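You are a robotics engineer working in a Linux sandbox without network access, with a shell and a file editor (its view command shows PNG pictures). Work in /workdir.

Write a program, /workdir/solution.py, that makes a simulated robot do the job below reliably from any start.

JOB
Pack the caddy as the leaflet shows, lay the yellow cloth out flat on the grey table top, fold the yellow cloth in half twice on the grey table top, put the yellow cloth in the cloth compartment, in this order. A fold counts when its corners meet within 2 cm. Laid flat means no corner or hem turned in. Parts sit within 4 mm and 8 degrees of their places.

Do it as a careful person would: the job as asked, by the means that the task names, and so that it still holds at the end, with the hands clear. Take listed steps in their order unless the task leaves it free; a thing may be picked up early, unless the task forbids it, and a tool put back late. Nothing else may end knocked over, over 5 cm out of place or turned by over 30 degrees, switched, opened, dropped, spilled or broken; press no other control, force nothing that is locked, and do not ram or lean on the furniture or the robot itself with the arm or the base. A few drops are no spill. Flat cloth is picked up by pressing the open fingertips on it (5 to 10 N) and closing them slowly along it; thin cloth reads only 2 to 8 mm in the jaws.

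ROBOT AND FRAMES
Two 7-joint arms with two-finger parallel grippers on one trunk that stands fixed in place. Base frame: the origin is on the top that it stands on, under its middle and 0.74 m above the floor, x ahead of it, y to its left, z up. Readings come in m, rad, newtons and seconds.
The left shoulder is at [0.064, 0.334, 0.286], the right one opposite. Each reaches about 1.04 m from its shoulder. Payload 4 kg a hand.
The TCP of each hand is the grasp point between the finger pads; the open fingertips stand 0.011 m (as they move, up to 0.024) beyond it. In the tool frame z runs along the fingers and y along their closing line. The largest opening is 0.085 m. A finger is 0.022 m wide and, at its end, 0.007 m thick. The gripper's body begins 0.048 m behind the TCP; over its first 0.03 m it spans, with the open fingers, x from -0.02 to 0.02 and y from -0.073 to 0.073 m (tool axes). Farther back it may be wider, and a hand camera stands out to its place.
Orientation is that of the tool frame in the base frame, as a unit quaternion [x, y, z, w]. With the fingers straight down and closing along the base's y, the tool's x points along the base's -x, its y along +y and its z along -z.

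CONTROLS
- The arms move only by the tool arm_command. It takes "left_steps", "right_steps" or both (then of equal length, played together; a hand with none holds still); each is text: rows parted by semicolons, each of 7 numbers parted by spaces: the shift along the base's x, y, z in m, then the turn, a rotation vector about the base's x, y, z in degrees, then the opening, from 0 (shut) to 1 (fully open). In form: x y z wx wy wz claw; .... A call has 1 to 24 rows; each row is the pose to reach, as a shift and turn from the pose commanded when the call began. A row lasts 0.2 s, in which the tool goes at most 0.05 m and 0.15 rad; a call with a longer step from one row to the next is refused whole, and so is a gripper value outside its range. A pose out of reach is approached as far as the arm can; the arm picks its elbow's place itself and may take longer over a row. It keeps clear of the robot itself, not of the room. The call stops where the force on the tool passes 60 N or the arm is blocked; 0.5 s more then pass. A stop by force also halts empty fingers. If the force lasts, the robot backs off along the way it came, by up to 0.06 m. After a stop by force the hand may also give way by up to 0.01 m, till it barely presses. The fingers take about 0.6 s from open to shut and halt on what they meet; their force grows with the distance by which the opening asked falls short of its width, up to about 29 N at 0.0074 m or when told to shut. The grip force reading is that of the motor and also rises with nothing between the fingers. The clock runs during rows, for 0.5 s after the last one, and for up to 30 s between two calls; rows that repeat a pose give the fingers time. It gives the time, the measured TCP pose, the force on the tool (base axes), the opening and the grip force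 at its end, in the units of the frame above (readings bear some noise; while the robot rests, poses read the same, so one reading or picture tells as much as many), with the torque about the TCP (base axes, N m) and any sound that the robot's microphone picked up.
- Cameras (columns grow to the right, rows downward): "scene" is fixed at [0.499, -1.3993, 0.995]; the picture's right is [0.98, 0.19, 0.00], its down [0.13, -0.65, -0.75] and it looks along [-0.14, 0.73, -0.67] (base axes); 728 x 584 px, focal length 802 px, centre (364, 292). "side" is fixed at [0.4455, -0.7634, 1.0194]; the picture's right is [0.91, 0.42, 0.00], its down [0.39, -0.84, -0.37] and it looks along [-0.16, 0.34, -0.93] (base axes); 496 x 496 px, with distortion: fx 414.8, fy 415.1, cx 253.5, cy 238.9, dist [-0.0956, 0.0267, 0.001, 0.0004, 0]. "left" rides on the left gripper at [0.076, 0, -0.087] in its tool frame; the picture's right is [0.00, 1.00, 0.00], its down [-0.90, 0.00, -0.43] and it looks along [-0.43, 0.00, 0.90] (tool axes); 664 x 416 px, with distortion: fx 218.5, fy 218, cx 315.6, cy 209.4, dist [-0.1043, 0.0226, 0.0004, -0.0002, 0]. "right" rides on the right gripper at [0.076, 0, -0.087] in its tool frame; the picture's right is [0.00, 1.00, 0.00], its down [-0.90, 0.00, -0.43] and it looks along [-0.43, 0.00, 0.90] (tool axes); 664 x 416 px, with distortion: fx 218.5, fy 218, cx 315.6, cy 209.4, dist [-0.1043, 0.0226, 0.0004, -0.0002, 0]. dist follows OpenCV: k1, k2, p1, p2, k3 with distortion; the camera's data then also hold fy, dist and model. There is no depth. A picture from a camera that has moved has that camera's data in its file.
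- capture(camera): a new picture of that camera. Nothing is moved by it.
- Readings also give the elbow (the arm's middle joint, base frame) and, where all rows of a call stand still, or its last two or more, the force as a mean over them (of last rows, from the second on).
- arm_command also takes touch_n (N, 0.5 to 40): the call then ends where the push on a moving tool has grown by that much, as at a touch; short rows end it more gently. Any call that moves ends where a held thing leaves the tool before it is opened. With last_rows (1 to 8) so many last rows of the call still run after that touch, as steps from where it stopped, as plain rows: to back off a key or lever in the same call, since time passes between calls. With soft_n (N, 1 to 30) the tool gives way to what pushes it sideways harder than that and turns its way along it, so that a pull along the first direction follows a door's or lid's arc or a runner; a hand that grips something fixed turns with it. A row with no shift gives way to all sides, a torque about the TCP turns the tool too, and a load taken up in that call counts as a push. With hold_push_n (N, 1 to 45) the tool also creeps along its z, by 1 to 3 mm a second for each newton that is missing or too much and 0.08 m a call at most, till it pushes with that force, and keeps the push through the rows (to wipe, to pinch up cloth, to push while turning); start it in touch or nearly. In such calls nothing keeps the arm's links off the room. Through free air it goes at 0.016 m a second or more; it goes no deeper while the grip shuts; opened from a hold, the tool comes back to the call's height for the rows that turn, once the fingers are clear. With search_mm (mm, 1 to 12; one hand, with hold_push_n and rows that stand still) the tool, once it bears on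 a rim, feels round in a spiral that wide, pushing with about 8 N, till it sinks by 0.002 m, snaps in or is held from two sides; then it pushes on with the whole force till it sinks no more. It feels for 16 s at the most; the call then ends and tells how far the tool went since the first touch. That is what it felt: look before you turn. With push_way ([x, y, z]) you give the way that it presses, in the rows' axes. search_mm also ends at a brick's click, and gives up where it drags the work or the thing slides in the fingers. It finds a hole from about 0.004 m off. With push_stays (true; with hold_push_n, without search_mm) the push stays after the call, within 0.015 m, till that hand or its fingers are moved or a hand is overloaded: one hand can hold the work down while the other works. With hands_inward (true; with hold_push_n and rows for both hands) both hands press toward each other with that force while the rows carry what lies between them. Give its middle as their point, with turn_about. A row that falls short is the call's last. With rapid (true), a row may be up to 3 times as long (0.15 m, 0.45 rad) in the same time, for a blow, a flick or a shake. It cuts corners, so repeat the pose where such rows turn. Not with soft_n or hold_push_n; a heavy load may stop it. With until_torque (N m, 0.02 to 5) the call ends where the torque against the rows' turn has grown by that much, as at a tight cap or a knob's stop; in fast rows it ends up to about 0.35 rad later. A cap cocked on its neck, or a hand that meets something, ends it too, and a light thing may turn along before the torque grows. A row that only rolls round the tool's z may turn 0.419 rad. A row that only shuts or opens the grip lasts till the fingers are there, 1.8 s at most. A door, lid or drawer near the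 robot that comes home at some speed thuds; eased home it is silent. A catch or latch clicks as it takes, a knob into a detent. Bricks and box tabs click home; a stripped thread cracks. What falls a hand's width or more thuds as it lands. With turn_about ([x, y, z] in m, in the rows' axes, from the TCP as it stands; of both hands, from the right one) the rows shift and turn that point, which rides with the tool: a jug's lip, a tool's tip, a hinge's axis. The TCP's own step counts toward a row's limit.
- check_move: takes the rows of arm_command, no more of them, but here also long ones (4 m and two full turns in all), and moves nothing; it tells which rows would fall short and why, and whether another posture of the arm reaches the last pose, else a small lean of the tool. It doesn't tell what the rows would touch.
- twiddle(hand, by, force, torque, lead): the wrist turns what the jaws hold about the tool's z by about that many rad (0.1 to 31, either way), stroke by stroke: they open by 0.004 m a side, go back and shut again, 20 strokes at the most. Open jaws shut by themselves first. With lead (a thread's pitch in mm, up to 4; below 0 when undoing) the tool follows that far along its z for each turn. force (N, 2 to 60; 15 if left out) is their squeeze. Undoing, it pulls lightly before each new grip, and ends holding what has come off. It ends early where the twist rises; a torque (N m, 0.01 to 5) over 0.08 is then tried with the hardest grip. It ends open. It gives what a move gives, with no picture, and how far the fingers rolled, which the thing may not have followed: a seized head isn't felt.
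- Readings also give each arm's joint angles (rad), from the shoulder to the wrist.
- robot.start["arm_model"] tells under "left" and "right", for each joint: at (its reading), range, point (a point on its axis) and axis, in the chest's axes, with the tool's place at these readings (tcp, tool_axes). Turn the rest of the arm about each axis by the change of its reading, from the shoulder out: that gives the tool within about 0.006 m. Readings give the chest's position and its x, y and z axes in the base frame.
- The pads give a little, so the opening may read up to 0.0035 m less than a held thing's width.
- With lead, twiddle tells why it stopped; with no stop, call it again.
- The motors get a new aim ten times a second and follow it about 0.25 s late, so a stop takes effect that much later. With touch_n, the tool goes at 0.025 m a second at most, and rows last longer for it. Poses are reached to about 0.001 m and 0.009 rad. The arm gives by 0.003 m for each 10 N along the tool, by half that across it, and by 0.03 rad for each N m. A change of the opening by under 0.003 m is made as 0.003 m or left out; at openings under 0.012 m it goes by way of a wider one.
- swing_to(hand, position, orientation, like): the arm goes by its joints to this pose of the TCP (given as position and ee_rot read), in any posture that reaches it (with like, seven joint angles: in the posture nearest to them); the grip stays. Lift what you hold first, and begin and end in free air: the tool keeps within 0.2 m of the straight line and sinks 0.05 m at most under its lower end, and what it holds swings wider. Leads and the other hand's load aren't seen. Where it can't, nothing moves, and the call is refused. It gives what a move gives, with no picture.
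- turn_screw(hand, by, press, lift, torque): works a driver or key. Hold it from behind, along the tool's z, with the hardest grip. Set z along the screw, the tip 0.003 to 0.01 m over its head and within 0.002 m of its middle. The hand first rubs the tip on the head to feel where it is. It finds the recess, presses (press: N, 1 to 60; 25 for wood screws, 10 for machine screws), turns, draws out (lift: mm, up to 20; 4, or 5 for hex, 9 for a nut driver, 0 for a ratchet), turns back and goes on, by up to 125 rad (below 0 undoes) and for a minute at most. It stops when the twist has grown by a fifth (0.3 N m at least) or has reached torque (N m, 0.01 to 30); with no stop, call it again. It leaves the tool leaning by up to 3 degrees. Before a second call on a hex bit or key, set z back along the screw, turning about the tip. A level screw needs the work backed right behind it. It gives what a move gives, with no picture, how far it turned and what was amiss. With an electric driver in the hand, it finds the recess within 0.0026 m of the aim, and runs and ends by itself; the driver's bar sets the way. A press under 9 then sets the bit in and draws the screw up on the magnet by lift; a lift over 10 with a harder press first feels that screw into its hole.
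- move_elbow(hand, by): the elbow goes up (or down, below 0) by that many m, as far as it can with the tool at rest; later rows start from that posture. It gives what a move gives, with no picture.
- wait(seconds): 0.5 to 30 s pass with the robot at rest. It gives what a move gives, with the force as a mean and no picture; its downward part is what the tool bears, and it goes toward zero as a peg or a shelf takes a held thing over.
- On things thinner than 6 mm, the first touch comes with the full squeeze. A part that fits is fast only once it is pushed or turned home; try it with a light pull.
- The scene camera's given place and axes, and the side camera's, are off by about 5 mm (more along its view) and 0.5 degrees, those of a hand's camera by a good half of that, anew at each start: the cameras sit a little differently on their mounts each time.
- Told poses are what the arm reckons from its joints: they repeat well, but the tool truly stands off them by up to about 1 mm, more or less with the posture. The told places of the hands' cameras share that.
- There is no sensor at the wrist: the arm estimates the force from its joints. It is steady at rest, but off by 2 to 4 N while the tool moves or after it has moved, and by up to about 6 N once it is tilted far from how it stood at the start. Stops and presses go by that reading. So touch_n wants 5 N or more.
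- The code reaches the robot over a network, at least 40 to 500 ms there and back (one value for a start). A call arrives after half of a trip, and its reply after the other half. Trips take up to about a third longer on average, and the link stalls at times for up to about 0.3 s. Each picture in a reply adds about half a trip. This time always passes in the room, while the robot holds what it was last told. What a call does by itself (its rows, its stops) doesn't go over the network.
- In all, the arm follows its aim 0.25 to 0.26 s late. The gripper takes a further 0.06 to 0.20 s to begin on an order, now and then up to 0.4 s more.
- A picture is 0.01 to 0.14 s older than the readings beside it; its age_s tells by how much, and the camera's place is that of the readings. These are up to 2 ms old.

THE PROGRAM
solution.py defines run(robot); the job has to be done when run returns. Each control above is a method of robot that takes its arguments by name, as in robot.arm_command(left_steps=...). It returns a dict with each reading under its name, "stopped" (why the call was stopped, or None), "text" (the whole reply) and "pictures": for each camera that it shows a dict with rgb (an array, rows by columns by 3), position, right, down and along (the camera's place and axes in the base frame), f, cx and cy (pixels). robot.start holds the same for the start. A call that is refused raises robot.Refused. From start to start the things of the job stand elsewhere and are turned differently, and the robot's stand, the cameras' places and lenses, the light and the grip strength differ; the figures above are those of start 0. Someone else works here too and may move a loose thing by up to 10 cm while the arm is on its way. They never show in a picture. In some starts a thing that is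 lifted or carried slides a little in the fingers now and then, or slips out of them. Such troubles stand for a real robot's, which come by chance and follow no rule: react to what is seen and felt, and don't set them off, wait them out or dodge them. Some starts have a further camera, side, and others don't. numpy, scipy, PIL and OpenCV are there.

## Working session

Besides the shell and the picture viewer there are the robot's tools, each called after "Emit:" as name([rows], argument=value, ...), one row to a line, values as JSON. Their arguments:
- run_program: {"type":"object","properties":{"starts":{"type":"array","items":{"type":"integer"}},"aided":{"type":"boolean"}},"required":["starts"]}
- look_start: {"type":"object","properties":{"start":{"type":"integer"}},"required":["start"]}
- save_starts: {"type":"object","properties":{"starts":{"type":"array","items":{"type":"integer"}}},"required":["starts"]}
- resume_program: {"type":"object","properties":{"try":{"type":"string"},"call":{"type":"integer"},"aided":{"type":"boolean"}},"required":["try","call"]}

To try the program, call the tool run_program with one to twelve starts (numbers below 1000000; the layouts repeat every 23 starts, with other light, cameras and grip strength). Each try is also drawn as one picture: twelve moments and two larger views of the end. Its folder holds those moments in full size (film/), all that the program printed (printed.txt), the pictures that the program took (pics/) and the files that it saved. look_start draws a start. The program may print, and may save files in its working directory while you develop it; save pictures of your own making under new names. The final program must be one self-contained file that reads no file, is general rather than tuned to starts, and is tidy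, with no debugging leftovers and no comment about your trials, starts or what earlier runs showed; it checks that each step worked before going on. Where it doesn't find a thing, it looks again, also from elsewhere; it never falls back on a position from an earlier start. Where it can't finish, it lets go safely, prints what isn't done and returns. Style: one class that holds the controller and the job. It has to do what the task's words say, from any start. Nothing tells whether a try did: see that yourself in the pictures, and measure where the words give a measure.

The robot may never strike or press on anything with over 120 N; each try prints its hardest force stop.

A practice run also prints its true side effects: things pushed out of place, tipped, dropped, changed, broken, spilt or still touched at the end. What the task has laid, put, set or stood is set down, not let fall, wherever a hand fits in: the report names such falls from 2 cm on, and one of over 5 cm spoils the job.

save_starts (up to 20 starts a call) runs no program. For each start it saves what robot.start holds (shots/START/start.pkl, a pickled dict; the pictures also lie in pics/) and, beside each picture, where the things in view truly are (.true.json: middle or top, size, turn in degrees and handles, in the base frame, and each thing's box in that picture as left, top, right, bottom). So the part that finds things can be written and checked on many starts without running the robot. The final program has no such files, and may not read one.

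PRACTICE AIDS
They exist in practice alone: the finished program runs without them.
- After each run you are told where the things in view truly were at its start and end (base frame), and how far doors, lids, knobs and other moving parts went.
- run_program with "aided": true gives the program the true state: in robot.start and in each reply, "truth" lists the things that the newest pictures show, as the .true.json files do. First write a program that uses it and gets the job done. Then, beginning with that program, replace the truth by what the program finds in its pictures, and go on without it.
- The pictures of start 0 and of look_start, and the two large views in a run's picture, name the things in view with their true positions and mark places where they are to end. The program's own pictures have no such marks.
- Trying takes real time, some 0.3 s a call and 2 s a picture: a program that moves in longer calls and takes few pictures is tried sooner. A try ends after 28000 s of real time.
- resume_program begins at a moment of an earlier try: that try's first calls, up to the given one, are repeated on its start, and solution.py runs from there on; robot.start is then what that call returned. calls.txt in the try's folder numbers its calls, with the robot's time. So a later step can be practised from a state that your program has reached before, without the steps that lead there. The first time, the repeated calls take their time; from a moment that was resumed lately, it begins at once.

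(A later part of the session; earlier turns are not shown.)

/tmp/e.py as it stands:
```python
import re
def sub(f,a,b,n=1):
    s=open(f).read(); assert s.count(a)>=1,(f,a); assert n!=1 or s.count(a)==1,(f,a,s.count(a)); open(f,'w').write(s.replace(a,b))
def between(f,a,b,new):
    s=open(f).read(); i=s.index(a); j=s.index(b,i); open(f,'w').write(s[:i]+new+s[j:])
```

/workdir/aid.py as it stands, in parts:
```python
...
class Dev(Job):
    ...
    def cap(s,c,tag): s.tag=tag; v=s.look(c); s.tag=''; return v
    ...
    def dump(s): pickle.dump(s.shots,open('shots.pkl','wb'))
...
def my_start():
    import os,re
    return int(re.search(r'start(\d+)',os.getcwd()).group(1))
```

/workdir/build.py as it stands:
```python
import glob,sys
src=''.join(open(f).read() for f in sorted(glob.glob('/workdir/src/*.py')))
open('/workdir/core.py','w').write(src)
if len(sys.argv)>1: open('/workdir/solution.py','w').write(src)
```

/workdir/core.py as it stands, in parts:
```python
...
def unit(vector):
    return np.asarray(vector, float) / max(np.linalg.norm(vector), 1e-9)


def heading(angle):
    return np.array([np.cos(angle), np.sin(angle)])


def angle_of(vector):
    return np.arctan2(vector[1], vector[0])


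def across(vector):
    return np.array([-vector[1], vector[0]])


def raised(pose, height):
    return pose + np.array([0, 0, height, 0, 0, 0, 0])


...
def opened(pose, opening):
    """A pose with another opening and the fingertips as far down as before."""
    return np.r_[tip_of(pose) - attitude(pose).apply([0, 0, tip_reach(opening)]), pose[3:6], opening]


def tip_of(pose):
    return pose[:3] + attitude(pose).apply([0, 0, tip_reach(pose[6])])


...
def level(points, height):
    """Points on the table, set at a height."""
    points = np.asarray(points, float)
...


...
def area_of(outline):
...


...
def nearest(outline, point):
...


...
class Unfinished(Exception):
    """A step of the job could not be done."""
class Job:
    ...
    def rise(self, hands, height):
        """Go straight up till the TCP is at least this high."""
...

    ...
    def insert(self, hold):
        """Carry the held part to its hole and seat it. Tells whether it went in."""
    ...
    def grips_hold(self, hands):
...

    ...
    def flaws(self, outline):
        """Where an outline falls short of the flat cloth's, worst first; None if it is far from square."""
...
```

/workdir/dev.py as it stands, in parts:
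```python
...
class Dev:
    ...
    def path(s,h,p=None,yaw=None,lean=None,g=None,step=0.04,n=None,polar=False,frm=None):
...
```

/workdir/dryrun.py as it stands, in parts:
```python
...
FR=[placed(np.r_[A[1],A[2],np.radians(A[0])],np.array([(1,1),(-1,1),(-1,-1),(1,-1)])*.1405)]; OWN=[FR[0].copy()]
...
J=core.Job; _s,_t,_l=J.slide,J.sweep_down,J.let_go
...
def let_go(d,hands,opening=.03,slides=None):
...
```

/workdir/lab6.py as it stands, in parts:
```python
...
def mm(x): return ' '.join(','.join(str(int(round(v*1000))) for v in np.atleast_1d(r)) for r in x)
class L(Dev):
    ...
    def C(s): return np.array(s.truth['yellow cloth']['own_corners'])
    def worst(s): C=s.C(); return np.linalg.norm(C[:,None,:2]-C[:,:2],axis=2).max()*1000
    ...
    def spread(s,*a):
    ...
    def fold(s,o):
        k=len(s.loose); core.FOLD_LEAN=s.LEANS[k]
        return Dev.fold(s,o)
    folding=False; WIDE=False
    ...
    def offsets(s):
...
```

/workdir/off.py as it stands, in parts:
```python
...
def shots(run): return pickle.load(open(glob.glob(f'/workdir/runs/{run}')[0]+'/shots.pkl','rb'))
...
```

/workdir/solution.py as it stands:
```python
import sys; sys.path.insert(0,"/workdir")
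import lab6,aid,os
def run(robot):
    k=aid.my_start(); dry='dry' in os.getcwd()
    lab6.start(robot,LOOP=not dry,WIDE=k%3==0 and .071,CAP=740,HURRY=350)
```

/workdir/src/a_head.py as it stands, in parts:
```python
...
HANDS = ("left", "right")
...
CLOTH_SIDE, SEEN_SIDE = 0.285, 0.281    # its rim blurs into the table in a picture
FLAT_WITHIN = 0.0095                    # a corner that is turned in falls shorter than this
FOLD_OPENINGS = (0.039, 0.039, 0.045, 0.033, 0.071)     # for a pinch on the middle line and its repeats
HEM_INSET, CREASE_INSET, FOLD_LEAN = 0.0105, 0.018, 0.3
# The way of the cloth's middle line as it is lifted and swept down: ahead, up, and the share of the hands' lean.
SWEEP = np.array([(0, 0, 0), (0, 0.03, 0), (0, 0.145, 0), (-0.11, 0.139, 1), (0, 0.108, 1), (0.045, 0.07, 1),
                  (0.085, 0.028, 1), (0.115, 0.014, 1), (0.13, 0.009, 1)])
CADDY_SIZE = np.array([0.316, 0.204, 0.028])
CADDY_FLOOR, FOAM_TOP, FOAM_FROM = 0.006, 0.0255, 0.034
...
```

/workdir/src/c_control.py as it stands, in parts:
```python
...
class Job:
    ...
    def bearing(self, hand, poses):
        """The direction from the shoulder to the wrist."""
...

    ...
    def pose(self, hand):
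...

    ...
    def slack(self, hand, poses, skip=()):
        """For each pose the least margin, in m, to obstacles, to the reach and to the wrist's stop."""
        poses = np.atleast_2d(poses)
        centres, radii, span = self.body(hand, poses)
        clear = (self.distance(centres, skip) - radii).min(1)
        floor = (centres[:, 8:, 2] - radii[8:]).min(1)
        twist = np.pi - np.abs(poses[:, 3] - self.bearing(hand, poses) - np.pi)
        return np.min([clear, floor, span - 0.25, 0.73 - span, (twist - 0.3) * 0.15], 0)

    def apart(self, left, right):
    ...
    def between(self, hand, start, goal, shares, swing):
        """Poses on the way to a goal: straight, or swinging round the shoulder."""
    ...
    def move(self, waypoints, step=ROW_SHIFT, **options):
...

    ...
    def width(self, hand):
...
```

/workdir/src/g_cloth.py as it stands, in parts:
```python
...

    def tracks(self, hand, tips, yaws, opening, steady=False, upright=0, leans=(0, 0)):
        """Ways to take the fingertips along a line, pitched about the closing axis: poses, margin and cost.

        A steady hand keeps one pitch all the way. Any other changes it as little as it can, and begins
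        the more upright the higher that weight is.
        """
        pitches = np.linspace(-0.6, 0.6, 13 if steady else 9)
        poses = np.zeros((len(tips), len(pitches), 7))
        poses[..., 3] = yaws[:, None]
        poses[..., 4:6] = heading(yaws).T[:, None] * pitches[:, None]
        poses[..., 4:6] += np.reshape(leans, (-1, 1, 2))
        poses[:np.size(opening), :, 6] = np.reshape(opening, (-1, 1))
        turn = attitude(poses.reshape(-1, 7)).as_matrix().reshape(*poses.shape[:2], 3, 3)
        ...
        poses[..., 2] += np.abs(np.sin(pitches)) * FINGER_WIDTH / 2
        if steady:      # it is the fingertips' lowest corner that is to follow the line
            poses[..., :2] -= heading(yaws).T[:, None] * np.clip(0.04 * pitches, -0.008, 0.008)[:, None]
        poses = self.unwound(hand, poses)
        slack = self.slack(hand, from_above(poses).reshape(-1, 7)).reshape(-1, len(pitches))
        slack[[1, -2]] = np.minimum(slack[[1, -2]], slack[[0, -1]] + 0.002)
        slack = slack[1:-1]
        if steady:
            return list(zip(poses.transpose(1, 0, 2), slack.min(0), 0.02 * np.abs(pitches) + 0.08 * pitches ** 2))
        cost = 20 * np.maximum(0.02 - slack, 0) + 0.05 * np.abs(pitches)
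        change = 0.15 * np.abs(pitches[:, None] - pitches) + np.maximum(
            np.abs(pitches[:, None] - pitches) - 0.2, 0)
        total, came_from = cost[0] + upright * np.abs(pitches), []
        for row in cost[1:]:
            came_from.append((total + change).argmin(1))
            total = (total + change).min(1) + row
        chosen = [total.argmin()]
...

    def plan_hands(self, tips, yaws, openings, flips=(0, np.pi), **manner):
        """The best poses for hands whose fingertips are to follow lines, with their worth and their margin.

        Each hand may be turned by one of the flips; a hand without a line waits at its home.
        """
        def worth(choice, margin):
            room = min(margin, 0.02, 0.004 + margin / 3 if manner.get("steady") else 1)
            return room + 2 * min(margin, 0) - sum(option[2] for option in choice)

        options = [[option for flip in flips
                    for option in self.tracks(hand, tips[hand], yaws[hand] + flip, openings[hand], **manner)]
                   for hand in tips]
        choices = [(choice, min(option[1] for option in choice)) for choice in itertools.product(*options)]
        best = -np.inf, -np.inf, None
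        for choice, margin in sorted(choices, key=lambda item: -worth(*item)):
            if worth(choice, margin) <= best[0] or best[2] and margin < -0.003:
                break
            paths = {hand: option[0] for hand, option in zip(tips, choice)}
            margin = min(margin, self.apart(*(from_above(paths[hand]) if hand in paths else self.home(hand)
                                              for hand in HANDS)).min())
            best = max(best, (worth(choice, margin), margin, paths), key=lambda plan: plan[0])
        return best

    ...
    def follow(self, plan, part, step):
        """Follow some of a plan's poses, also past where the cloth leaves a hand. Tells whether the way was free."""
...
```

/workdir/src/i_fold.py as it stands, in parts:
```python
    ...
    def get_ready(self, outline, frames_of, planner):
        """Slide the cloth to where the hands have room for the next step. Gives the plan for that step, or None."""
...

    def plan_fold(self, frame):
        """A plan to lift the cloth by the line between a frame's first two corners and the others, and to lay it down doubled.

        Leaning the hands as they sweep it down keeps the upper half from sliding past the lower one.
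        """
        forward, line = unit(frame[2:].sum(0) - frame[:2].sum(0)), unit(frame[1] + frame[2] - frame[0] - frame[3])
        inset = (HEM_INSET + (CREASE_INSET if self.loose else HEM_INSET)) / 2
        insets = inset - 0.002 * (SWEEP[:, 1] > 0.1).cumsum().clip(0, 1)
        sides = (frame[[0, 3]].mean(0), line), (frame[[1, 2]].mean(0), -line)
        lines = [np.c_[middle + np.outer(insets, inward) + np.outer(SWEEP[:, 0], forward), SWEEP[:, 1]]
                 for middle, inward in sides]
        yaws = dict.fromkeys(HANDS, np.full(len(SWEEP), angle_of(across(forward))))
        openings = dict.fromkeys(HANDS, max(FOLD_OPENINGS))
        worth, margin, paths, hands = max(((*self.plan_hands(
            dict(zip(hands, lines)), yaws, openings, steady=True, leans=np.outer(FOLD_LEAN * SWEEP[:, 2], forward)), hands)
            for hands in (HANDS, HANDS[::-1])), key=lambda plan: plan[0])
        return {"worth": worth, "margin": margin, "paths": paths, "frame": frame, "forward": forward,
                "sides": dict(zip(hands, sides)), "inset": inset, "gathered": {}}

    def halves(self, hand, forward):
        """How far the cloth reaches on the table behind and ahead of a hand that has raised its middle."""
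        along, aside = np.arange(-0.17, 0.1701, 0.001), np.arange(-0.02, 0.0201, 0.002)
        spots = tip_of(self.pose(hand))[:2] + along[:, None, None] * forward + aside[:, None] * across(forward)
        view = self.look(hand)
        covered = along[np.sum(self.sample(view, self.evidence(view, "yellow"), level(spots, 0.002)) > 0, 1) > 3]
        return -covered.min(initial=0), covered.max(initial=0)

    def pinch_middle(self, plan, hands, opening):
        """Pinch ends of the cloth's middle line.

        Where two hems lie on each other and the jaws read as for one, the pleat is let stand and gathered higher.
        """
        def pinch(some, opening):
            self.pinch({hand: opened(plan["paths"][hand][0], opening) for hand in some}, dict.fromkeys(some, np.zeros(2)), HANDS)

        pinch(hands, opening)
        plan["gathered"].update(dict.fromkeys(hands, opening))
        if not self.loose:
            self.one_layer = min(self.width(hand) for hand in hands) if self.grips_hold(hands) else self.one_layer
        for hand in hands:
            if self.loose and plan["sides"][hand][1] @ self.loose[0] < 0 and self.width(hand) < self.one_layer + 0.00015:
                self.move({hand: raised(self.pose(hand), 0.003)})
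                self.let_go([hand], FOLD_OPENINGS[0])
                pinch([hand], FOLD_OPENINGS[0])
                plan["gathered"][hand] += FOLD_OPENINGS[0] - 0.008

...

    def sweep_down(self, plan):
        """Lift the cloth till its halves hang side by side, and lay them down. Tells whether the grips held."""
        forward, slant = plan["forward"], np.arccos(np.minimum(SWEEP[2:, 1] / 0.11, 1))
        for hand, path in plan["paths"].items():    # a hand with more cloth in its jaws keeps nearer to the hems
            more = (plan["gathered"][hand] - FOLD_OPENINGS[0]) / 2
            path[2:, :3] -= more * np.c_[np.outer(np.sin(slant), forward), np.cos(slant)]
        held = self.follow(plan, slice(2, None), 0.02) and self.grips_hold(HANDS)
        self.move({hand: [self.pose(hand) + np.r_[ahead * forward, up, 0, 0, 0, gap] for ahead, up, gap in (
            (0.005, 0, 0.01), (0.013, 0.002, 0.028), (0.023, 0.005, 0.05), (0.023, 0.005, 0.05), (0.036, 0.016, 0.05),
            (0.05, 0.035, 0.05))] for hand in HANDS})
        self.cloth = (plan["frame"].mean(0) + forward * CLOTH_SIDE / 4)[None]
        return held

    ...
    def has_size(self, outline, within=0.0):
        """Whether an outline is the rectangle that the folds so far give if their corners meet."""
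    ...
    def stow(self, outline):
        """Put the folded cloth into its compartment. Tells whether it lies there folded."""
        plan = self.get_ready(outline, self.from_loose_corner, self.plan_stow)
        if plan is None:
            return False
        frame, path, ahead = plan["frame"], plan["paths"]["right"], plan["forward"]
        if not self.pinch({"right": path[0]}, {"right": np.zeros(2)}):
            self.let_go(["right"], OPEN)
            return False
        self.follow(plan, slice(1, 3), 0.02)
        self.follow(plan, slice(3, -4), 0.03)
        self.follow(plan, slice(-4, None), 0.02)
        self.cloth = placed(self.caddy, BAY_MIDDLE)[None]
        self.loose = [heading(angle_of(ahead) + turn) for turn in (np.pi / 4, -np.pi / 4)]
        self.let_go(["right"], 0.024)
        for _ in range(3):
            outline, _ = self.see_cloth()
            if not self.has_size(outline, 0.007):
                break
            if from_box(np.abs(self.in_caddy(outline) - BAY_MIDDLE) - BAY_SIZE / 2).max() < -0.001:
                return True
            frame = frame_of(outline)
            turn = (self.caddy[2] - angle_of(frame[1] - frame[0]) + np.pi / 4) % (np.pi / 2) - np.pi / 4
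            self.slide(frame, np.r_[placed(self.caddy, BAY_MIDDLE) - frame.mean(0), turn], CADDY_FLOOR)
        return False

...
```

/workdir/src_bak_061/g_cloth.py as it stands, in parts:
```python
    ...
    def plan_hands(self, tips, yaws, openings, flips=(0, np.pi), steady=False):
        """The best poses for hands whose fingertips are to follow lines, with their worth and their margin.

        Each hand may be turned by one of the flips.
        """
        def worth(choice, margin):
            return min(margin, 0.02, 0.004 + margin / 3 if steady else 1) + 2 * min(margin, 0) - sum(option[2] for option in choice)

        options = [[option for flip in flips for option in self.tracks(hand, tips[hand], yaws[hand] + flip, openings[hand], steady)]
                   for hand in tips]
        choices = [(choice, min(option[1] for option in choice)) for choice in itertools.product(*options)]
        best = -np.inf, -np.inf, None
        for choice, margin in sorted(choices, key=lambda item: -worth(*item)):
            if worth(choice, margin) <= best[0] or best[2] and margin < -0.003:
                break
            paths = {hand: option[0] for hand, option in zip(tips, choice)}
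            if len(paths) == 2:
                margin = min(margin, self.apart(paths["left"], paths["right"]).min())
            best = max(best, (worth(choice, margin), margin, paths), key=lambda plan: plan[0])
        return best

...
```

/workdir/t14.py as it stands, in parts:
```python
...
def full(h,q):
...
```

```bash
cd /workdir && cp -r src src_bak_080 && python3 - <<'E'
exec(open('/tmp/e.py').read())
sub('src/c_control.py','''        twist = np.pi - np.abs(poses[:, 3] - self.bearing(hand, poses) - np.pi)
        return np.min([clear, floor, span - 0.25, 0.73 - span, (twist - 0.3) * 0.15], 0)
''','''        bearing, forearm = self.bearing(hand, poses), centres[:, -1] - centres[:, -2]
        outward, leans = heading(bearing), poses[:, 4:6].T
        bend = np.arctan2(-(forearm[:, :2].T * outward).sum(0), forearm[:, 2]) + (leans * outward).sum(0)
        roll = (leans * across(outward)).sum(0) * bend / (bend ** 2 + 0.04)     # the forearm's, in leaning sideways
        twist = poses[:, 3] - bearing - np.pi
        twist = np.maximum(np.abs(twist) + 0.3, np.abs(twist - np.arctan(roll)) + 0.2)
        return np.min([clear, floor, span - 0.25, 0.73 - span, (np.pi - twist) * 0.15], 0)
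''')
g='src/g_cloth.py'
sub(g,'''    def tracks(self, hand, tips, yaws, opening, steady=False, upright=0, leans=(0, 0)):''','''    def tracks(self, hand, tips, yaws, opening, tilt, steady=False, upright=0, leans=(0, 0)):''')
sub(g,'''        A steady hand keeps one pitch all the way. Any other changes it as little as it can, and begins
        the more upright the higher that weight is.''','''        A steady hand keeps one pitch all the way, as near to the tilt as it can. Any other changes it as
        little as it can, and begins the more upright the higher that weight is.''')
sub(g,'''            return list(zip(poses.transpose(1, 0, 2), slack.min(0), 0.02 * np.abs(pitches) + 0.08 * pitches ** 2))''','''            off = np.abs(pitches - heading(yaws[0]) @ tilt)
            return list(zip(poses.transpose(1, 0, 2), slack.min(0), (0.02 * off + 0.08 * off ** 2) * (1 + 10 * np.hypot(*tilt))))''')
sub(g,'''    def plan_hands(self, tips, yaws, openings, flips=(0, np.pi), **manner):''','''    def plan_hands(self, tips, yaws, openings, flips=(0, np.pi), tilts=None, **manner):''')
sub(g,'''        options = [[option for flip in flips
                    for option in self.tracks(hand, tips[hand], yaws[hand] + flip, openings[hand], **manner)]
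                   for hand in tips]''','''        options = [[option for flip in flips for option in self.tracks(
            hand, tips[hand], yaws[hand] + flip, openings[hand], tilts[hand] if tilts else np.zeros(2), **manner)]
            for hand in tips]''')
a='src/a_head.py'
sub(a,'''FOLD_OPENINGS = (0.039, 0.039, 0.045, 0.033, 0.071)     # for a pinch on the middle line and its repeats
HEM_INSET, CREASE_INSET, FOLD_LEAN = 0.0105, 0.018, 0.3
''','''FOLD_OPENINGS = (0.039, 0.039, 0.045, 0.033, 0.055)     # for a pinch on the middle line and its repeats
HEM_INSET, CREASE_INSET, LEDGE_INSET = 0.0105, 0.018, 0.004     # how far inside the outline the fingers pinch
LEDGE_TILT, FOLD_LEAN = 0.3, 0.3
FOLD_BIASES = (0.0055, 0.0025)          # how much of its length the upper half of each fold gives to the lower half
''')
sub(a,'''SWEEP = np.array([(0, 0, 0), (0, 0.03, 0), (0, 0.145, 0), (-0.11, 0.139, 1), (0, 0.108, 1), (0.045, 0.07, 1),
                  (0.085, 0.028, 1), (0.115, 0.014, 1), (0.13, 0.009, 1)])''','''SWEEP = np.array([(0, 0, 0), (0, 0.03, 0), (0, 0.148, 0), (-0.11, 0.142, 1), (-0.025, 0.114, 1), (0.04, 0.072, 1),
                  (0.095, 0.028, 1), (0.118, 0.014, 1), (0.132, 0.009, 1)])''')
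f='src/i_fold.py'
between(f,'    def plan_fold(self, frame):','    def halves(self','''    def plan_fold(self, frame):
        """A plan to lift the cloth by the line between a frame's first two corners and the others, and to lay it down doubled.

        The first fold leaves a ledge of the lower layer showing; in the second a tilted hand pinches that ledge, so
        that both layers rise together. Leaning the hands as they sweep keeps the upper half from sliding past the lower.
        """
        ends = np.array([frame[[0, 3]].mean(0), frame[[1, 2]].mean(0)])
        forward, line = unit(frame[2:].sum(0) - frame[:2].sum(0)), unit(ends[1] - ends[0])
        ends -= FOLD_BIASES[len(self.loose)] * forward
        insets, tilts = np.full(2, HEM_INSET), np.zeros((2, 2))
        if self.loose:
            hems = int(line @ self.loose[0] > 0)
            ends[1 - hems] += forward * ((ends[hems] - ends[1 - hems]) @ forward) / 2
            insets[[hems, 1 - hems]], tilts[hems] = (LEDGE_INSET, CREASE_INSET), LEDGE_TILT * unit(ends[hems] - ends[1 - hems])
        sides, slack = list(zip(ends, (line, -line))), 0.002 * (SWEEP[:, 1] > 0.1).cumsum().clip(0, 1)
        lines = [np.c_[end + np.outer(inset - slack, inward) + np.outer(SWEEP[:, 0], forward), SWEEP[:, 1]]
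                 for (end, inward), inset in zip(sides, insets)]
        yaws = dict.fromkeys(HANDS, np.full(len(SWEEP), angle_of(across(forward))))
        worth, margin, paths, hands = max(((*self.plan_hands(
            dict(zip(hands, lines)), yaws, dict.fromkeys(HANDS, max(FOLD_OPENINGS)), tilts=dict(zip(hands, tilts)),
            steady=True, leans=np.outer(FOLD_LEAN * SWEEP[:, 2], forward)), hands)
            for hands in (HANDS, HANDS[::-1])), key=lambda plan: plan[0])
        return {"worth": worth, "margin": margin, "paths": paths, "frame": frame, "forward": forward,
                "sides": dict(zip(hands, sides)), "gathered": {}}

''')
between(f,'    def pinch_middle(self','    def sweep_down(self','''    def pinch_fault(self, plan, hand):
        """How to shift a pinch on the middle line that has missed a layer, jammed or taken uneven halves; else None."""
        forward, (_, inward) = plan["forward"], plan["sides"][hand]
        behind, ahead = self.halves(hand, forward)
        uneven = ahead - behind - 2 * FOLD_BIASES[len(self.loose)]
        least = self.one_layer + 0.0003 if self.loose and inward @ self.loose[0] < 0 else 0.0006
        if least < self.width(hand) < 0.006 and abs(uneven) < 0.02:
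            return None
        return np.clip(uneven / 4, -0.006, 0.006) * forward

    def raise_middle(self, plan):
        """Pinch the ends of the cloth's middle line and raise them, till all layers come along in even halves.

        Tells whether the hands hold the cloth well.
        """
        paths, hands = plan["paths"], HANDS
        for hand, (end, inward) in plan["sides"].items():
            paths[hand][:, :2] += np.clip((nearest(self.cloth, end) - end) @ inward, -0.01, 0.01) * inward
        for opening in FOLD_OPENINGS:
            self.pinch({hand: opened(paths[hand][0], opening) for hand in hands}, dict.fromkeys(hands, np.zeros(2)), HANDS)
            plan["gathered"].update(dict.fromkeys(hands, opening))
            self.follow(plan, slice(1, 2), 0.02)
            faults = {hand: self.pinch_fault(plan, hand) for hand in hands}
            hands = [hand for hand in hands if faults[hand] is not None]
            if not hands:
                self.one_layer = max(self.width(hand) for hand in HANDS)
                return True
            self.move({hand: raised(path[1], 0.004 - SWEEP[1, 1]) for hand, path in paths.items()}, 0.02)
            self.let_go(hands, opening, dict.fromkeys(hands, np.zeros(2)))
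            for hand in hands:
                paths[hand][:, :2] += faults[hand]
        hands = [hand for hand in HANDS if hand not in hands]
        if hands:
            self.let_go(hands, FOLD_OPENINGS[0], dict.fromkeys(hands, np.zeros(2)))
        return False

''')
sub(f,'''        self.move({hand: [self.pose(hand) + np.r_[ahead * forward, up, 0, 0, 0, gap] for ahead, up, gap in (
            (0.005, 0, 0.01), (0.013, 0.002, 0.028), (0.023, 0.005, 0.05), (0.023, 0.005, 0.05), (0.036, 0.016, 0.05),
            (0.05, 0.035, 0.05))] for hand in HANDS})
''','''        if not self.move({hand: [self.pose(hand) + np.r_[ahead * forward, up, 0, 0, 0, gap] for ahead, up, gap in RELEASE]
                          for hand in HANDS}):
            self.let_go(HANDS, 0.05)
''')
sub(a,'''CADDY_SIZE =''','''# The hands' way from there as they let go: ahead, up, and their opening.
RELEASE = ((0.005, 0, 0.01), (0.013, 0.002, 0.028), (0.023, 0.005, 0.05), (0.023, 0.005, 0.05), (0.034, 0.016, 0.05),
           (0.04, 0.035, 0.05))
CADDY_SIZE =''')
E
python3 build.py; grep -n "cap 1 \|cap .* S0\|cap .* S1 " runs/080_start7[4-8]/log.txt | cut -c1-90; grep -B1 "cap .* S0" runs/080_start7[4-8]/log.txt | grep " t=" | cut -c1-60; cat dry_all.sh; cat dryrun.py | head -70; sed -n '/def survey/,/^    def [a-z_]*(self/p' src/*.py | head -50
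```

```text
runs/080_start74/log.txt:8:[6] cap 1 right  ([[0.115, -0.227, 0.001], [0.176, -0.221, 0.00
runs/080_start74/log.txt:21:[19] cap 6 right S0 ([[0.115, -0.227, 0.001], [0.176, -0.221, 
runs/080_start74/log.txt:36:[34] cap 7 right S1 ([[0.222, -0.023, 0.001], [0.197, 0.136, 0
runs/080_start75/log.txt:8:[6] cap 1 right  ([[0.025, -0.216, 0.001], [0.093, -0.181, 0.00
runs/080_start75/log.txt:19:[17] cap 6 right S0 ([[0.025, -0.216, 0.001], [0.093, -0.181, 
runs/080_start75/log.txt:36:[34] cap 7 right S1 ([[0.265, -0.044, 0.001], [0.204, 0.003, 0
runs/080_start76/log.txt:9:[7] cap 1 right  ([[0.097, -0.094, 0.001], [0.172, -0.12, 0.001
runs/080_start76/log.txt:20:[18] cap 6 right S0 ([[0.097, -0.094, 0.001], [0.172, -0.12, 0
runs/080_start76/log.txt:37:[35] cap 7 right S1 ([[0.163, -0.178, 0.002], [0.237, 0.01, 0.
runs/080_start77/log.txt:8:[6] cap 1 right  ([[0.084, -0.135, 0.001], [0.142, -0.139, 0.00
runs/080_start77/log.txt:19:[17] cap 6 right S0 ([[0.084, -0.135, 0.001], [0.142, -0.139, 
runs/080_start77/log.txt:37:[35] cap 7 right S1 ([[0.322, -0.046, 0.002], [0.186, 0.008, 0
runs/080_start78/log.txt:8:[6] cap 1 right  ([[0.059, -0.178, 0.001], [0.142, -0.197, 0.00
runs/080_start78/log.txt:20:[18] cap 6 right S0 ([[0.059, -0.178, 0.001], [0.142, -0.197, 
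runs/080_start78/log.txt:55:[37] cap 7 right S1 ([[0.147, 0.126, 0.001], [0.148, 0.063, 0.
runs/080_start74/log.txt-[18] swing t=42 rt=4 r n=1 p=[0.178
runs/080_start75/log.txt-[16]  t=37 rt=6 r n=21 p=[0.1234, -
runs/080_start76/log.txt-[17]  t=40 rt=5 r n=19 p=[0.1708, -
runs/080_start77/log.txt-[16]  t=36 rt=5 r n=19 p=[0.1382, -
runs/080_start78/log.txt-[17]  t=43 rt=6 r n=21 p=[0.1423, -
f(){ for k in $@; do echo $k $(timeout 100 python3 dryrun.py $k $(((k*17+${Y:-0})%90)) .23 0.0 2>&1 | tr '\n' ' ' | sed -E 's/\| [-0-9, ]*(max 0 )?//g; s/o[0-9]+ //g; s/[lr]\*? w20 h100,100 t[-0-9,]*//g; s/hang w20,20 z[50,]*//g; s/sides.*z 50 50 50 50//; s/K -?[0-9].*max 0//; s/S[0-9]+ [0-9,]* 1.00//g; s/\[[0-9]+\]//g; s/97g1//g; s/ ok//g; s/end 0s//; s/flat S.//'); done; }
f 0 2 4 6 8 10 12 14 16 18 20 22 > /tmp/d1.txt & f 1 3 5 7 9 11 13 15 17 19 21 > /tmp/d2.txt; wait; cut -c1-${W:-400} /tmp/d1.txt /tmp/d2.txt
"""dry run of solution.py: kinematic robot, synthetic cloth frame. usage: dryrun.py start [yaw x y]"""
import os,sys,copy
from ca import *
import dry,aid,solution
from aid import true_room
st=int(sys.argv[1]); A=list(map(float,sys.argv[2:]))+[0,.22,0][len(sys.argv)-2:]
S0=shots('041_start1')[6]
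FR=[placed(np.r_[A[1],A[2],np.radians(A[0])],np.array([(1,1),(-1,1),(-1,-1),(1,-1)])*.1405)]; OWN=[FR[0].copy()]
def truth(): return [dict(name='yellow cloth',own_corners=level(OWN[0],.05).tolist(),lies_open=1)]
class Rob(dry.R):
    start=Fake(st).start
    def capture(s,camera): return {'pictures':{camera:S0['pic']},'truth':truth()}
    def arm_command(s,**k):
        r=dry.R.arm_command(s,**k); r.pop('truth',None); return r
rob=Rob(None)
def survey(d): true_room(d,layout(st)); d.packed=list(PARTS); d.cloth=np.array([[.15,-.18]]); d.rise(HANDS,.36); d.go_home()
def see(d,*a,**k):
    d.rise(HANDS,HOVER); d.go_home(); v=d.look(); d.cloth=evenly(FR[0],.002); return d.cloth,v
J=core.Job; _s,_t,_l=J.slide,J.sweep_down,J.let_go
def slide(d,fr,sh,*a):
    c=d.cloth; _s(d,fr,sh,*a)
    if c is d.cloth: return print(' NOSLIDE',end='')
    m=FR[0].mean(0); FR[0]=moved(FR[0],sh); OWN[0]=placed(np.r_[m,0]+sh,OWN[0]-m)
def turn_over(d,plan):
    r=_t(d,plan); f=plan['forward']; m=FR[0].mean(0)
    for X,k in((FR,1),(OWN,2)): X[0]=X[0]-k*np.outer(np.maximum((X[0]-m)@f,0),f)+.13*f
    return r
def let_go(d,hands,opening=.03,slides=None):
    _l(d,hands,opening,slides)
    if opening==.024: FR[0]=placed(d.caddy,BAY_MIDDLE+.017+np.array([(1,1),(-1,1),(-1,-1),(1,-1)])*.071); OWN[0]=np.tile(FR[0][np.argmax(FR[0]@np.sum(d.loose,0))],(4,1))
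_h=J.halves; TR=[0]
def halves(d,h,f):
    _h(d,h,f); TR[0]+=1
    return (.1,.13) if os.environ.get('RETRY') and TR[0]%4==1 else (.1,.1)
J.slide,J.sweep_down,J.let_go,J.halves=slide,turn_over,let_go,halves
if os.environ.get('SHEAR'): FR[0][:2]+=(.014,0); FR[0][1]+=(0,-.01); OWN[0]=FR[0].copy()
_p=J.pull_taut
def pull_taut(d,o,p):
    r=_p(d,o,p)
    if len(p)>1 or p and not r: FR[0]=square_near(FR[0]); OWN[0]=FR[0].copy()
    return r
J.pull_taut=pull_taut
def air(d,*a,**k): raise core.Unfinished('AIR')
J.air=air if not os.environ.get("AIR") else J.air
if os.environ.get('HOOK'): exec(open(os.environ['HOOK']).read())
_i=aid.Dev.__init__
def init(d,r): _i(d,r); rob.j=d
aid.Dev.__init__=init
J.survey=survey; J.see_cloth=see; J.pack=lambda *a,**k:True
os.makedirs(f'/tmp/dry_start{st}',exist_ok=True); os.chdir(f'/tmp/dry_start{st}'); solution.run(rob)
    def survey(self):
        """Find the caddy, the leaflet and the parts, and learn how the right camera sits."""
        self.rise(HANDS, LOOK_HEIGHT)
        self.travel({hand: self.home(hand) for hand in HANDS})
        views = []
        for view in self.lookouts():
            views.append(view)
            if self.caddy is None:
                self.caddy = self.find_caddy(view)
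            if self.caddy is not None and len(views) > 1 and self.find_leaflet(views):
                break
        else:
            raise Unfinished("the caddy and the leaflet were not found")
        for view in views[::-1]:
            self.note_parts(view)
        self.cloth = np.concatenate([self.cloth_spots(view) for view in views])
        close = []
        for view in self.views_round(placed(self.caddy, (0.095, 0)), 0.14):
            close.append(view)
            if len(close) >= 4 and self.calibrate(close):
                return
        if not self.calibrate(close):
            raise Unfinished("the caddy's holes could not be made out")

    def cloth_spots(self, view):
```

```bash
cd /workdir && python3 - <<'E'
exec(open('/tmp/e.py').read())
sub('src/a_head.py','0.0105, 0.018, 0.004 ','0.0105, 0.018, 0.0 ')
f='src/i_fold.py'
sub(f,'''        self.let_go(["right"], 0.024)
''','''        self.let_go(["right"], 0.046)
        wipe = self.plan_spread(tip_of(path[-1])[:2] - 0.045 * ahead, ahead, (0.07, 0.06), CADDY_FLOOR)
        if wipe:
            self.spread(*wipe)
''')
sub('dryrun.py','if opening==.024','if opening==.046')
sub('dryrun.py',"    return (.1,.13) if os.environ.get('RETRY') and TR[0]%4==1 else (.1,.1)","    return (.1,.14) if os.environ.get('RETRY') and TR[0]%4==1 else (.1,.11)")
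sub('dryrun.py',"J.slide,J.sweep_down,","_w=J.width\nJ.width=lambda d,h:_w(d,h)+(.001 if d.loose else 0)\nJ.slide,J.sweep_down,")
open('lab7.py','w').write('''"""ledge pinch: mid-line (M) or carry-over (B) second fold"""
from lab6 import *
import lab6,os
ARC=((0.03,0.22),(0.2,0.6),(0.5,0.85),(0.8,0.63),(0.96,0.3))
class L7(L):
    VAR='M'
    def see_cloth(s,*a,**k):
        if s.state['time']>s.CAP+(0 if s.flat else 100): raise Unfinished('time cap')
        s.tag=f'S{s.n}'; o,v=Dev.see_cloth(s,*a,**k); s.shots[-1]['outline']=o; s.tag=''; s.shot=s.shots[-1]; s.n+=1
        if s.flat:
            f=s.flaws(o); print(f" {area_of(o)/.285**2*100:.0f}"+(f"g{f[0].depth*1000:.0f}" if f else ''),end='')
            if f and s.state['time']>s.HURRY and f[0].depth<(.014 if s.state['time']<s.CAP-200 else .02) and not s.freeing: raise StopIteration(o)
        return o,v
    def choices(s,view,outline,stalls):
        R=Dev.choices(s,view,outline,stalls); C=s.C()[:,:2]
        def key(cs):
            d=[np.linalg.norm(C-c.point,axis=1) for c in cs]; ids=[x.argmin() for x in d]
            return not(len(cs)==2 and (ids[0]-ids[1])%2 and all(x.min()<.022 and np.sort(x)[1]>.04 for x in d))
        return R if stalls>1 or not s.AID else sorted(R,key=key)
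    def pinch_fault(s,plan,hand):
        r=Dev.pinch_fault(s,plan,hand)
        if r is not None and hand==s.open_side:
            s.misses+=1; r=r+plan['sides'][hand][1]*(.005,-.009,.012,0,0)[s.misses-1]
        return r
    def raise_middle(s,plan): s.misses=0; return L.raise_middle(s,plan)
    def fold(s,o):
        if not s.loose or s.VAR=='M': return Dev.fold(s,o)
        for s.more in (0,.005,.014):
            plan=s.get_ready(o,s.hems_of,s.plan_turn)
            if plan is None: print(' noplan',end=''); return Dev.fold(s,o)
            ok=s.raise_hem(plan)
            if ok: s.loose.append(plan['forward']); s.turn_over(plan)
            o,_=s.see_cloth()
            if not s.has_size(o): return None
            if ok: return o
    def plan_turn(s,frame):
        forward,line=unit(frame[2:].sum(0)-frame[:2].sum(0)),unit(frame[1]-frame[0]); flap,opening,behind,stroke=.052,.04,.038,.082
        lines=[]; tilts=[]
        for corner,target,inward in((frame[0],frame[3],line),(frame[1],frame[2],-line)):
            hem=inward@s.loose[0]<0; inset=core.LEDGE_INSET+s.more if hem else .018; tilts.append(-inward*core.LEDGE_TILT*hem)
            start=corner+flap*forward+inset*inward; end=target-(flap+.002)*forward+(inset-.002)*inward
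            arc=[[*(start+(end-start)*a),h*(CLOTH_SIDE/2-flap)] for a,h in ARC]
            lines.append(np.array([[*(start-forward*opening/2),0],*arc,[*end,.012],*level(end+(.018-inset)*inward+np.outer(np.linspace(0,stroke/2,3)-behind,forward),0)]))
        yaws=dict.fromkeys(HANDS,np.full(len(lines[0]),angle_of(across(forward)))); ops=dict.fromkeys(HANDS,[opening,*[0]*(len(ARC)+2),stroke/2,stroke])
        worth,margin,paths=max((s.plan_hands(dict(zip(hs,lines)),yaws,ops,tilts=dict(zip(hs,tilts)),steady=True) for hs in(HANDS,HANDS[::-1])),key=lambda p:p[0])
        return dict(worth=worth,margin=margin,paths=paths,frame=frame,forward=forward)
    def raise_hem(s,plan):
        f,frame,paths=plan['forward'],plan['frame'],plan['paths']; s.plan=plan; C=s.C(); s.near=[i for i in range(4) if (C[i,:2]-frame.mean(0))@f<0]
        h=max(HANDS,key=lambda h:paths[h][0][:2]@s.loose[0])
        print(f"\\nB2[{s.robot.n}]{s.state['time']:.0f}s m{plan['margin']*1000:.0f} {h[0]}* p",*[f"{np.hypot(*p[0][4:6]):.1f}" for p in paths.values()],end='')
        s.pinch({k:p[0] for k,p in paths.items()},dict.fromkeys(HANDS,f*.02)); s.follow(plan,slice(1,3),.02)
        s.cap(h,'Blow'); z=s.C()[s.near,2]; print(' w',mm([[s.width(k)*10 for k in HANDS]]),' z',mm([z]),sep='',end='')
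        if s.grips_hold(HANDS) and z.min()>.034 or len(s.near)!=2: return True
        print(' MISS',end='')
        s.move({k:[p[1],raised(p[1],.004-ARC[0][1]*.09)] for k,p in paths.items()},.02); s.let_go(HANDS,.045,dict.fromkeys(HANDS,-.0225*f)); return False
    def turn_over(s,plan):
        f,paths=plan['forward'],plan['paths']; h=max(HANDS,key=lambda h:paths[h][0][:2]@s.loose[0])
        s.follow(plan,slice(3,4),.02); s.cap(h,'Barc'); s.follow(plan,slice(4,-3),.02)
        s.move({k:[s.pose(k)+np.r_[f*g/2,0,0,0,0,g] for g in(.012,.024,.024)] for k in HANDS}); s.rise(HANDS,.08); s.cap(h,'Bfree'); print(' |',s.offsets(),end='')
        s.cloth=(plan['frame'].mean(0)+f*CLOTH_SIDE/4)[None]
        s.spread({k:p[-3] for k,p in paths.items()},f,paths['left'][-1][6]); s.cap(h,'Bwiped'); print('\\n  wiped',s.offsets(),end='')
        if 'dry' in os.getcwd():
            import __main__ as D; m=D.FR[0].mean(0)
            for X,k in((D.FR,1),(D.OWN,2)): X[0]=X[0]-k*np.outer(np.minimum((X[0]-m)@f,0),f)
    def plan_spread(s,p,w,*a):
        r=Dev.plan_spread(s,p,w,*a)
        if a: s.cap('right','laid'); print(f" laid {s.worst():.0f} z",mm([s.C()[:,2]]),'wipe' if r else 'nowipe',end='')
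        return r
def start(robot,**k):
    d=L7(robot); vars(d).update(k)
    try: d.run()
    except Exception: traceback.print_exc()
    print(f" end {d.state['time']:.0f}s"); d.dump()
''')
sub('lab6.py','''        k=len(s.loose); core.FOLD_LEAN=s.LEANS[k]
''','')
open('solution.py','w').write('''import sys; sys.path.insert(0,"/workdir")
import lab7,aid,os
def run(robot):
    k=aid.my_start(); dry='dry' in os.getcwd()
    lab7.start(robot,LOOP=not dry,VAR=os.environ.get('VAR','MB'[k%2]),CAP=880,HURRY=280)
''')
E
python3 build.py; python3 dryrun.py 46 -10 .25 .02; python3 dryrun.py 47 -10 .25 .02;  RETRY=1 python3 dryrun.py 48 -10 .25 .02
```

```text
; 97g1
flat[4] S0 sides 281 281 281 281 z 50 50 50 50 >-17
f1[12]0s m32 L0.3 p 0.1 0.1 o39=20,20 l w20 h100,110 t-135,146 r w20 h100,110 t-135,146
  hang w20,20 z50,50,50,50 | 0,0,0 0,0,0  | S2 141,281,140,281 1.00 ok >19
f2[36]0s m24 L0.3 p 0.3 0.0 o39=20,20 l w20 h100,110 t r* w20 h100,110 t-138,-138,143,143 o39=20 r* w20 h100,110 t-139,-139,142,142 o45=20 r* w20 h100,110 t-140,-140,141,141 o33=20 r* w20 h100,110 t-142,-142,139,139 o55=20 r* w20 h100,110 t-143,-143,138,138 MISS | S4 141,281,140,281 1.00 ok
f2[93]0s m24 L0.3 p 0.3 0.0 o39=20,20 l w20 h100,110 t r* w20 h100,110 t-138,-138,143,143 o39=20 r* w20 h100,110 t-139,-139,142,142 o45=20 r* w20 h100,110 t-140,-140,141,141 o33=20 r* w20 h100,110 t-142,-142,139,139 o55=20 r* w20 h100,110 t-143,-143,138,138 MISS | S5 141,281,140,281 1.00 ok
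f2[150]0s m24 L0.3 p 0.3 0.0 o39=20,20 l w20 h100,110 t r* w20 h100,110 t-138,-138,143,143 o39=20 r* w20 h100,110 t-139,-139,142,142 o45=20 r* w20 h100,110 t-140,-140,141,141 o33=20 r* w20 h100,110 t-142,-142,139,139 o55=20 r* w20 h100,110 t-143,-143,138,138 MISS | S6 141,281,140,281 1.00 ok
unfold 49ANot done: lay out, fold and stow the cloth (AIR).
 end 0s
; 97g1
flat[6] S0 sides 281 281 281 281 z 50 50 50 50
f1[6]0s m18 L0.3 p 0.0 0.2 o39=20,20 l w20 h100,110 t-135,146 r w20 h100,110 t-135,146
  hang w20,20 z50,50,50,50 | 0,0,0 0,0,0  | S1 281,140,281,141 1.00 ok >-71
f2[33]0s m26 L0.3 p 0.3 0.0 o39=20,20 l w20 h100,110 t r* w20 h100,110 t-138,-138,143,143 o39=20 r* w20 h100,110 t-139,-139,142,142 o45=20 r* w20 h100,110 t-141,-141,140,140 o33=20 r* w20 h100,110 t-142,-142,139,139 o55=20 r* w20 h100,110 t-143,-143,138,138 MISS | S3 281,140,281,141 1.00 ok
f2[89]0s m26 L0.3 p 0.3 0.0 o39=20,20 l w20 h100,110 t r* w20 h100,110 t-138,-138,143,143 o39=20 r* w20 h100,110 t-139,-139,142,142 o45=20 r* w20 h100,110 t-141,-141,140,140 o33=20 r* w20 h100,110 t-142,-142,139,139 o55=20 r* w20 h100,110 t-143,-143,138,138 MISS | S4 281,140,281,141 1.00 ok
f2[145]0s m26 L0.3 p 0.3 0.0 o39=20,20 l w20 h100,110 t r* w20 h100,110 t-138,-138,143,143 o39=20 r* w20 h100,110 t-139,-139,142,142 o45=20 r* w20 h100,110 t-141,-141,140,140 o33=20 r* w20 h100,110 t-142,-142,139,139 o55=20 r* w20 h100,110 t-143,-143,138,138 MISS | S5 281,140,281,141 1.00 ok
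unfold 49ANot done: lay out, fold and stow the cloth (AIR).
 end 0s
; 97g1
flat[4] S0 sides 281 281 281 281 z 50 50 50 50 >6
f1[12]0s m8 L0.3 p 0.1 0.0 o39=20,20 l w20 h100,140 t-135,146 r w20 h100,110 t-135,146 o39=20 l w20 h100,110 t-141,140
  hang w20,20 z50,50,50,50 | 0,0,0 0,0,0  | S2 281,141,281,141 1.00 ok >-94
f2[47]0s m6 L0.3 p 0.2 0.0 o39=20,20 l w20 h100,110 t r* w20 h100,140 t-138,-138,143,143 o39=20 r* w20 h100,110 t-144,-144,137,137 o45=20 r* w20 h100,110 t-145,-145,136,136 o33=20 r* w20 h100,110 t-146,-146,135,135 o55=20 r* w20 h100,140 t-148,-148,133,133 MISS | S4 140,281,141,281 1.00 ok >26
f2[112]0s m19 L0.3 p 0.0 0.3 o39=20,20 l* w20 h100,110 t-138,-138,143,143 r w20 h100,110 t o39=20 l* w20 h100,110 t-139,-139,142,142 o45=20 l* w20 h100,140 t-141,-141,140,140 o33=20 l* w20 h100,110 t-146,-146,135,135 o55=20 l* w20 h100,110 t-148,-148,133,133 MISS | S6 281,140,281,141 1.00 ok
f2[167]0s m19 L0.3 p 0.0 0.3 o39=20,20 l* w20 h100,110 t-138,-138,143,143 r w20 h100,140 t o39=20,20 l* w20 h100,110 t-139,-139,142,142 r w20 h100,110 t o45=20 l* w20 h100,110 t-141,-141,140,140 o33=20 l* w20 h100,140 t-142,-142,139,139 o55=20 l* w20 h100,110 t-148,-148,133,133 MISS | S7 281,140,281,141 1.00 ok
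unfold 49ANot done: lay out, fold and stow the cloth (AIR).
 end 0sTraceback (most recent call last):
  File "<stdin>", line 12, in <module>
  File "<string>", line 3, in sub
AssertionError: ('dryrun.py', 'J.slide,J.sweep_down,', 2)
```

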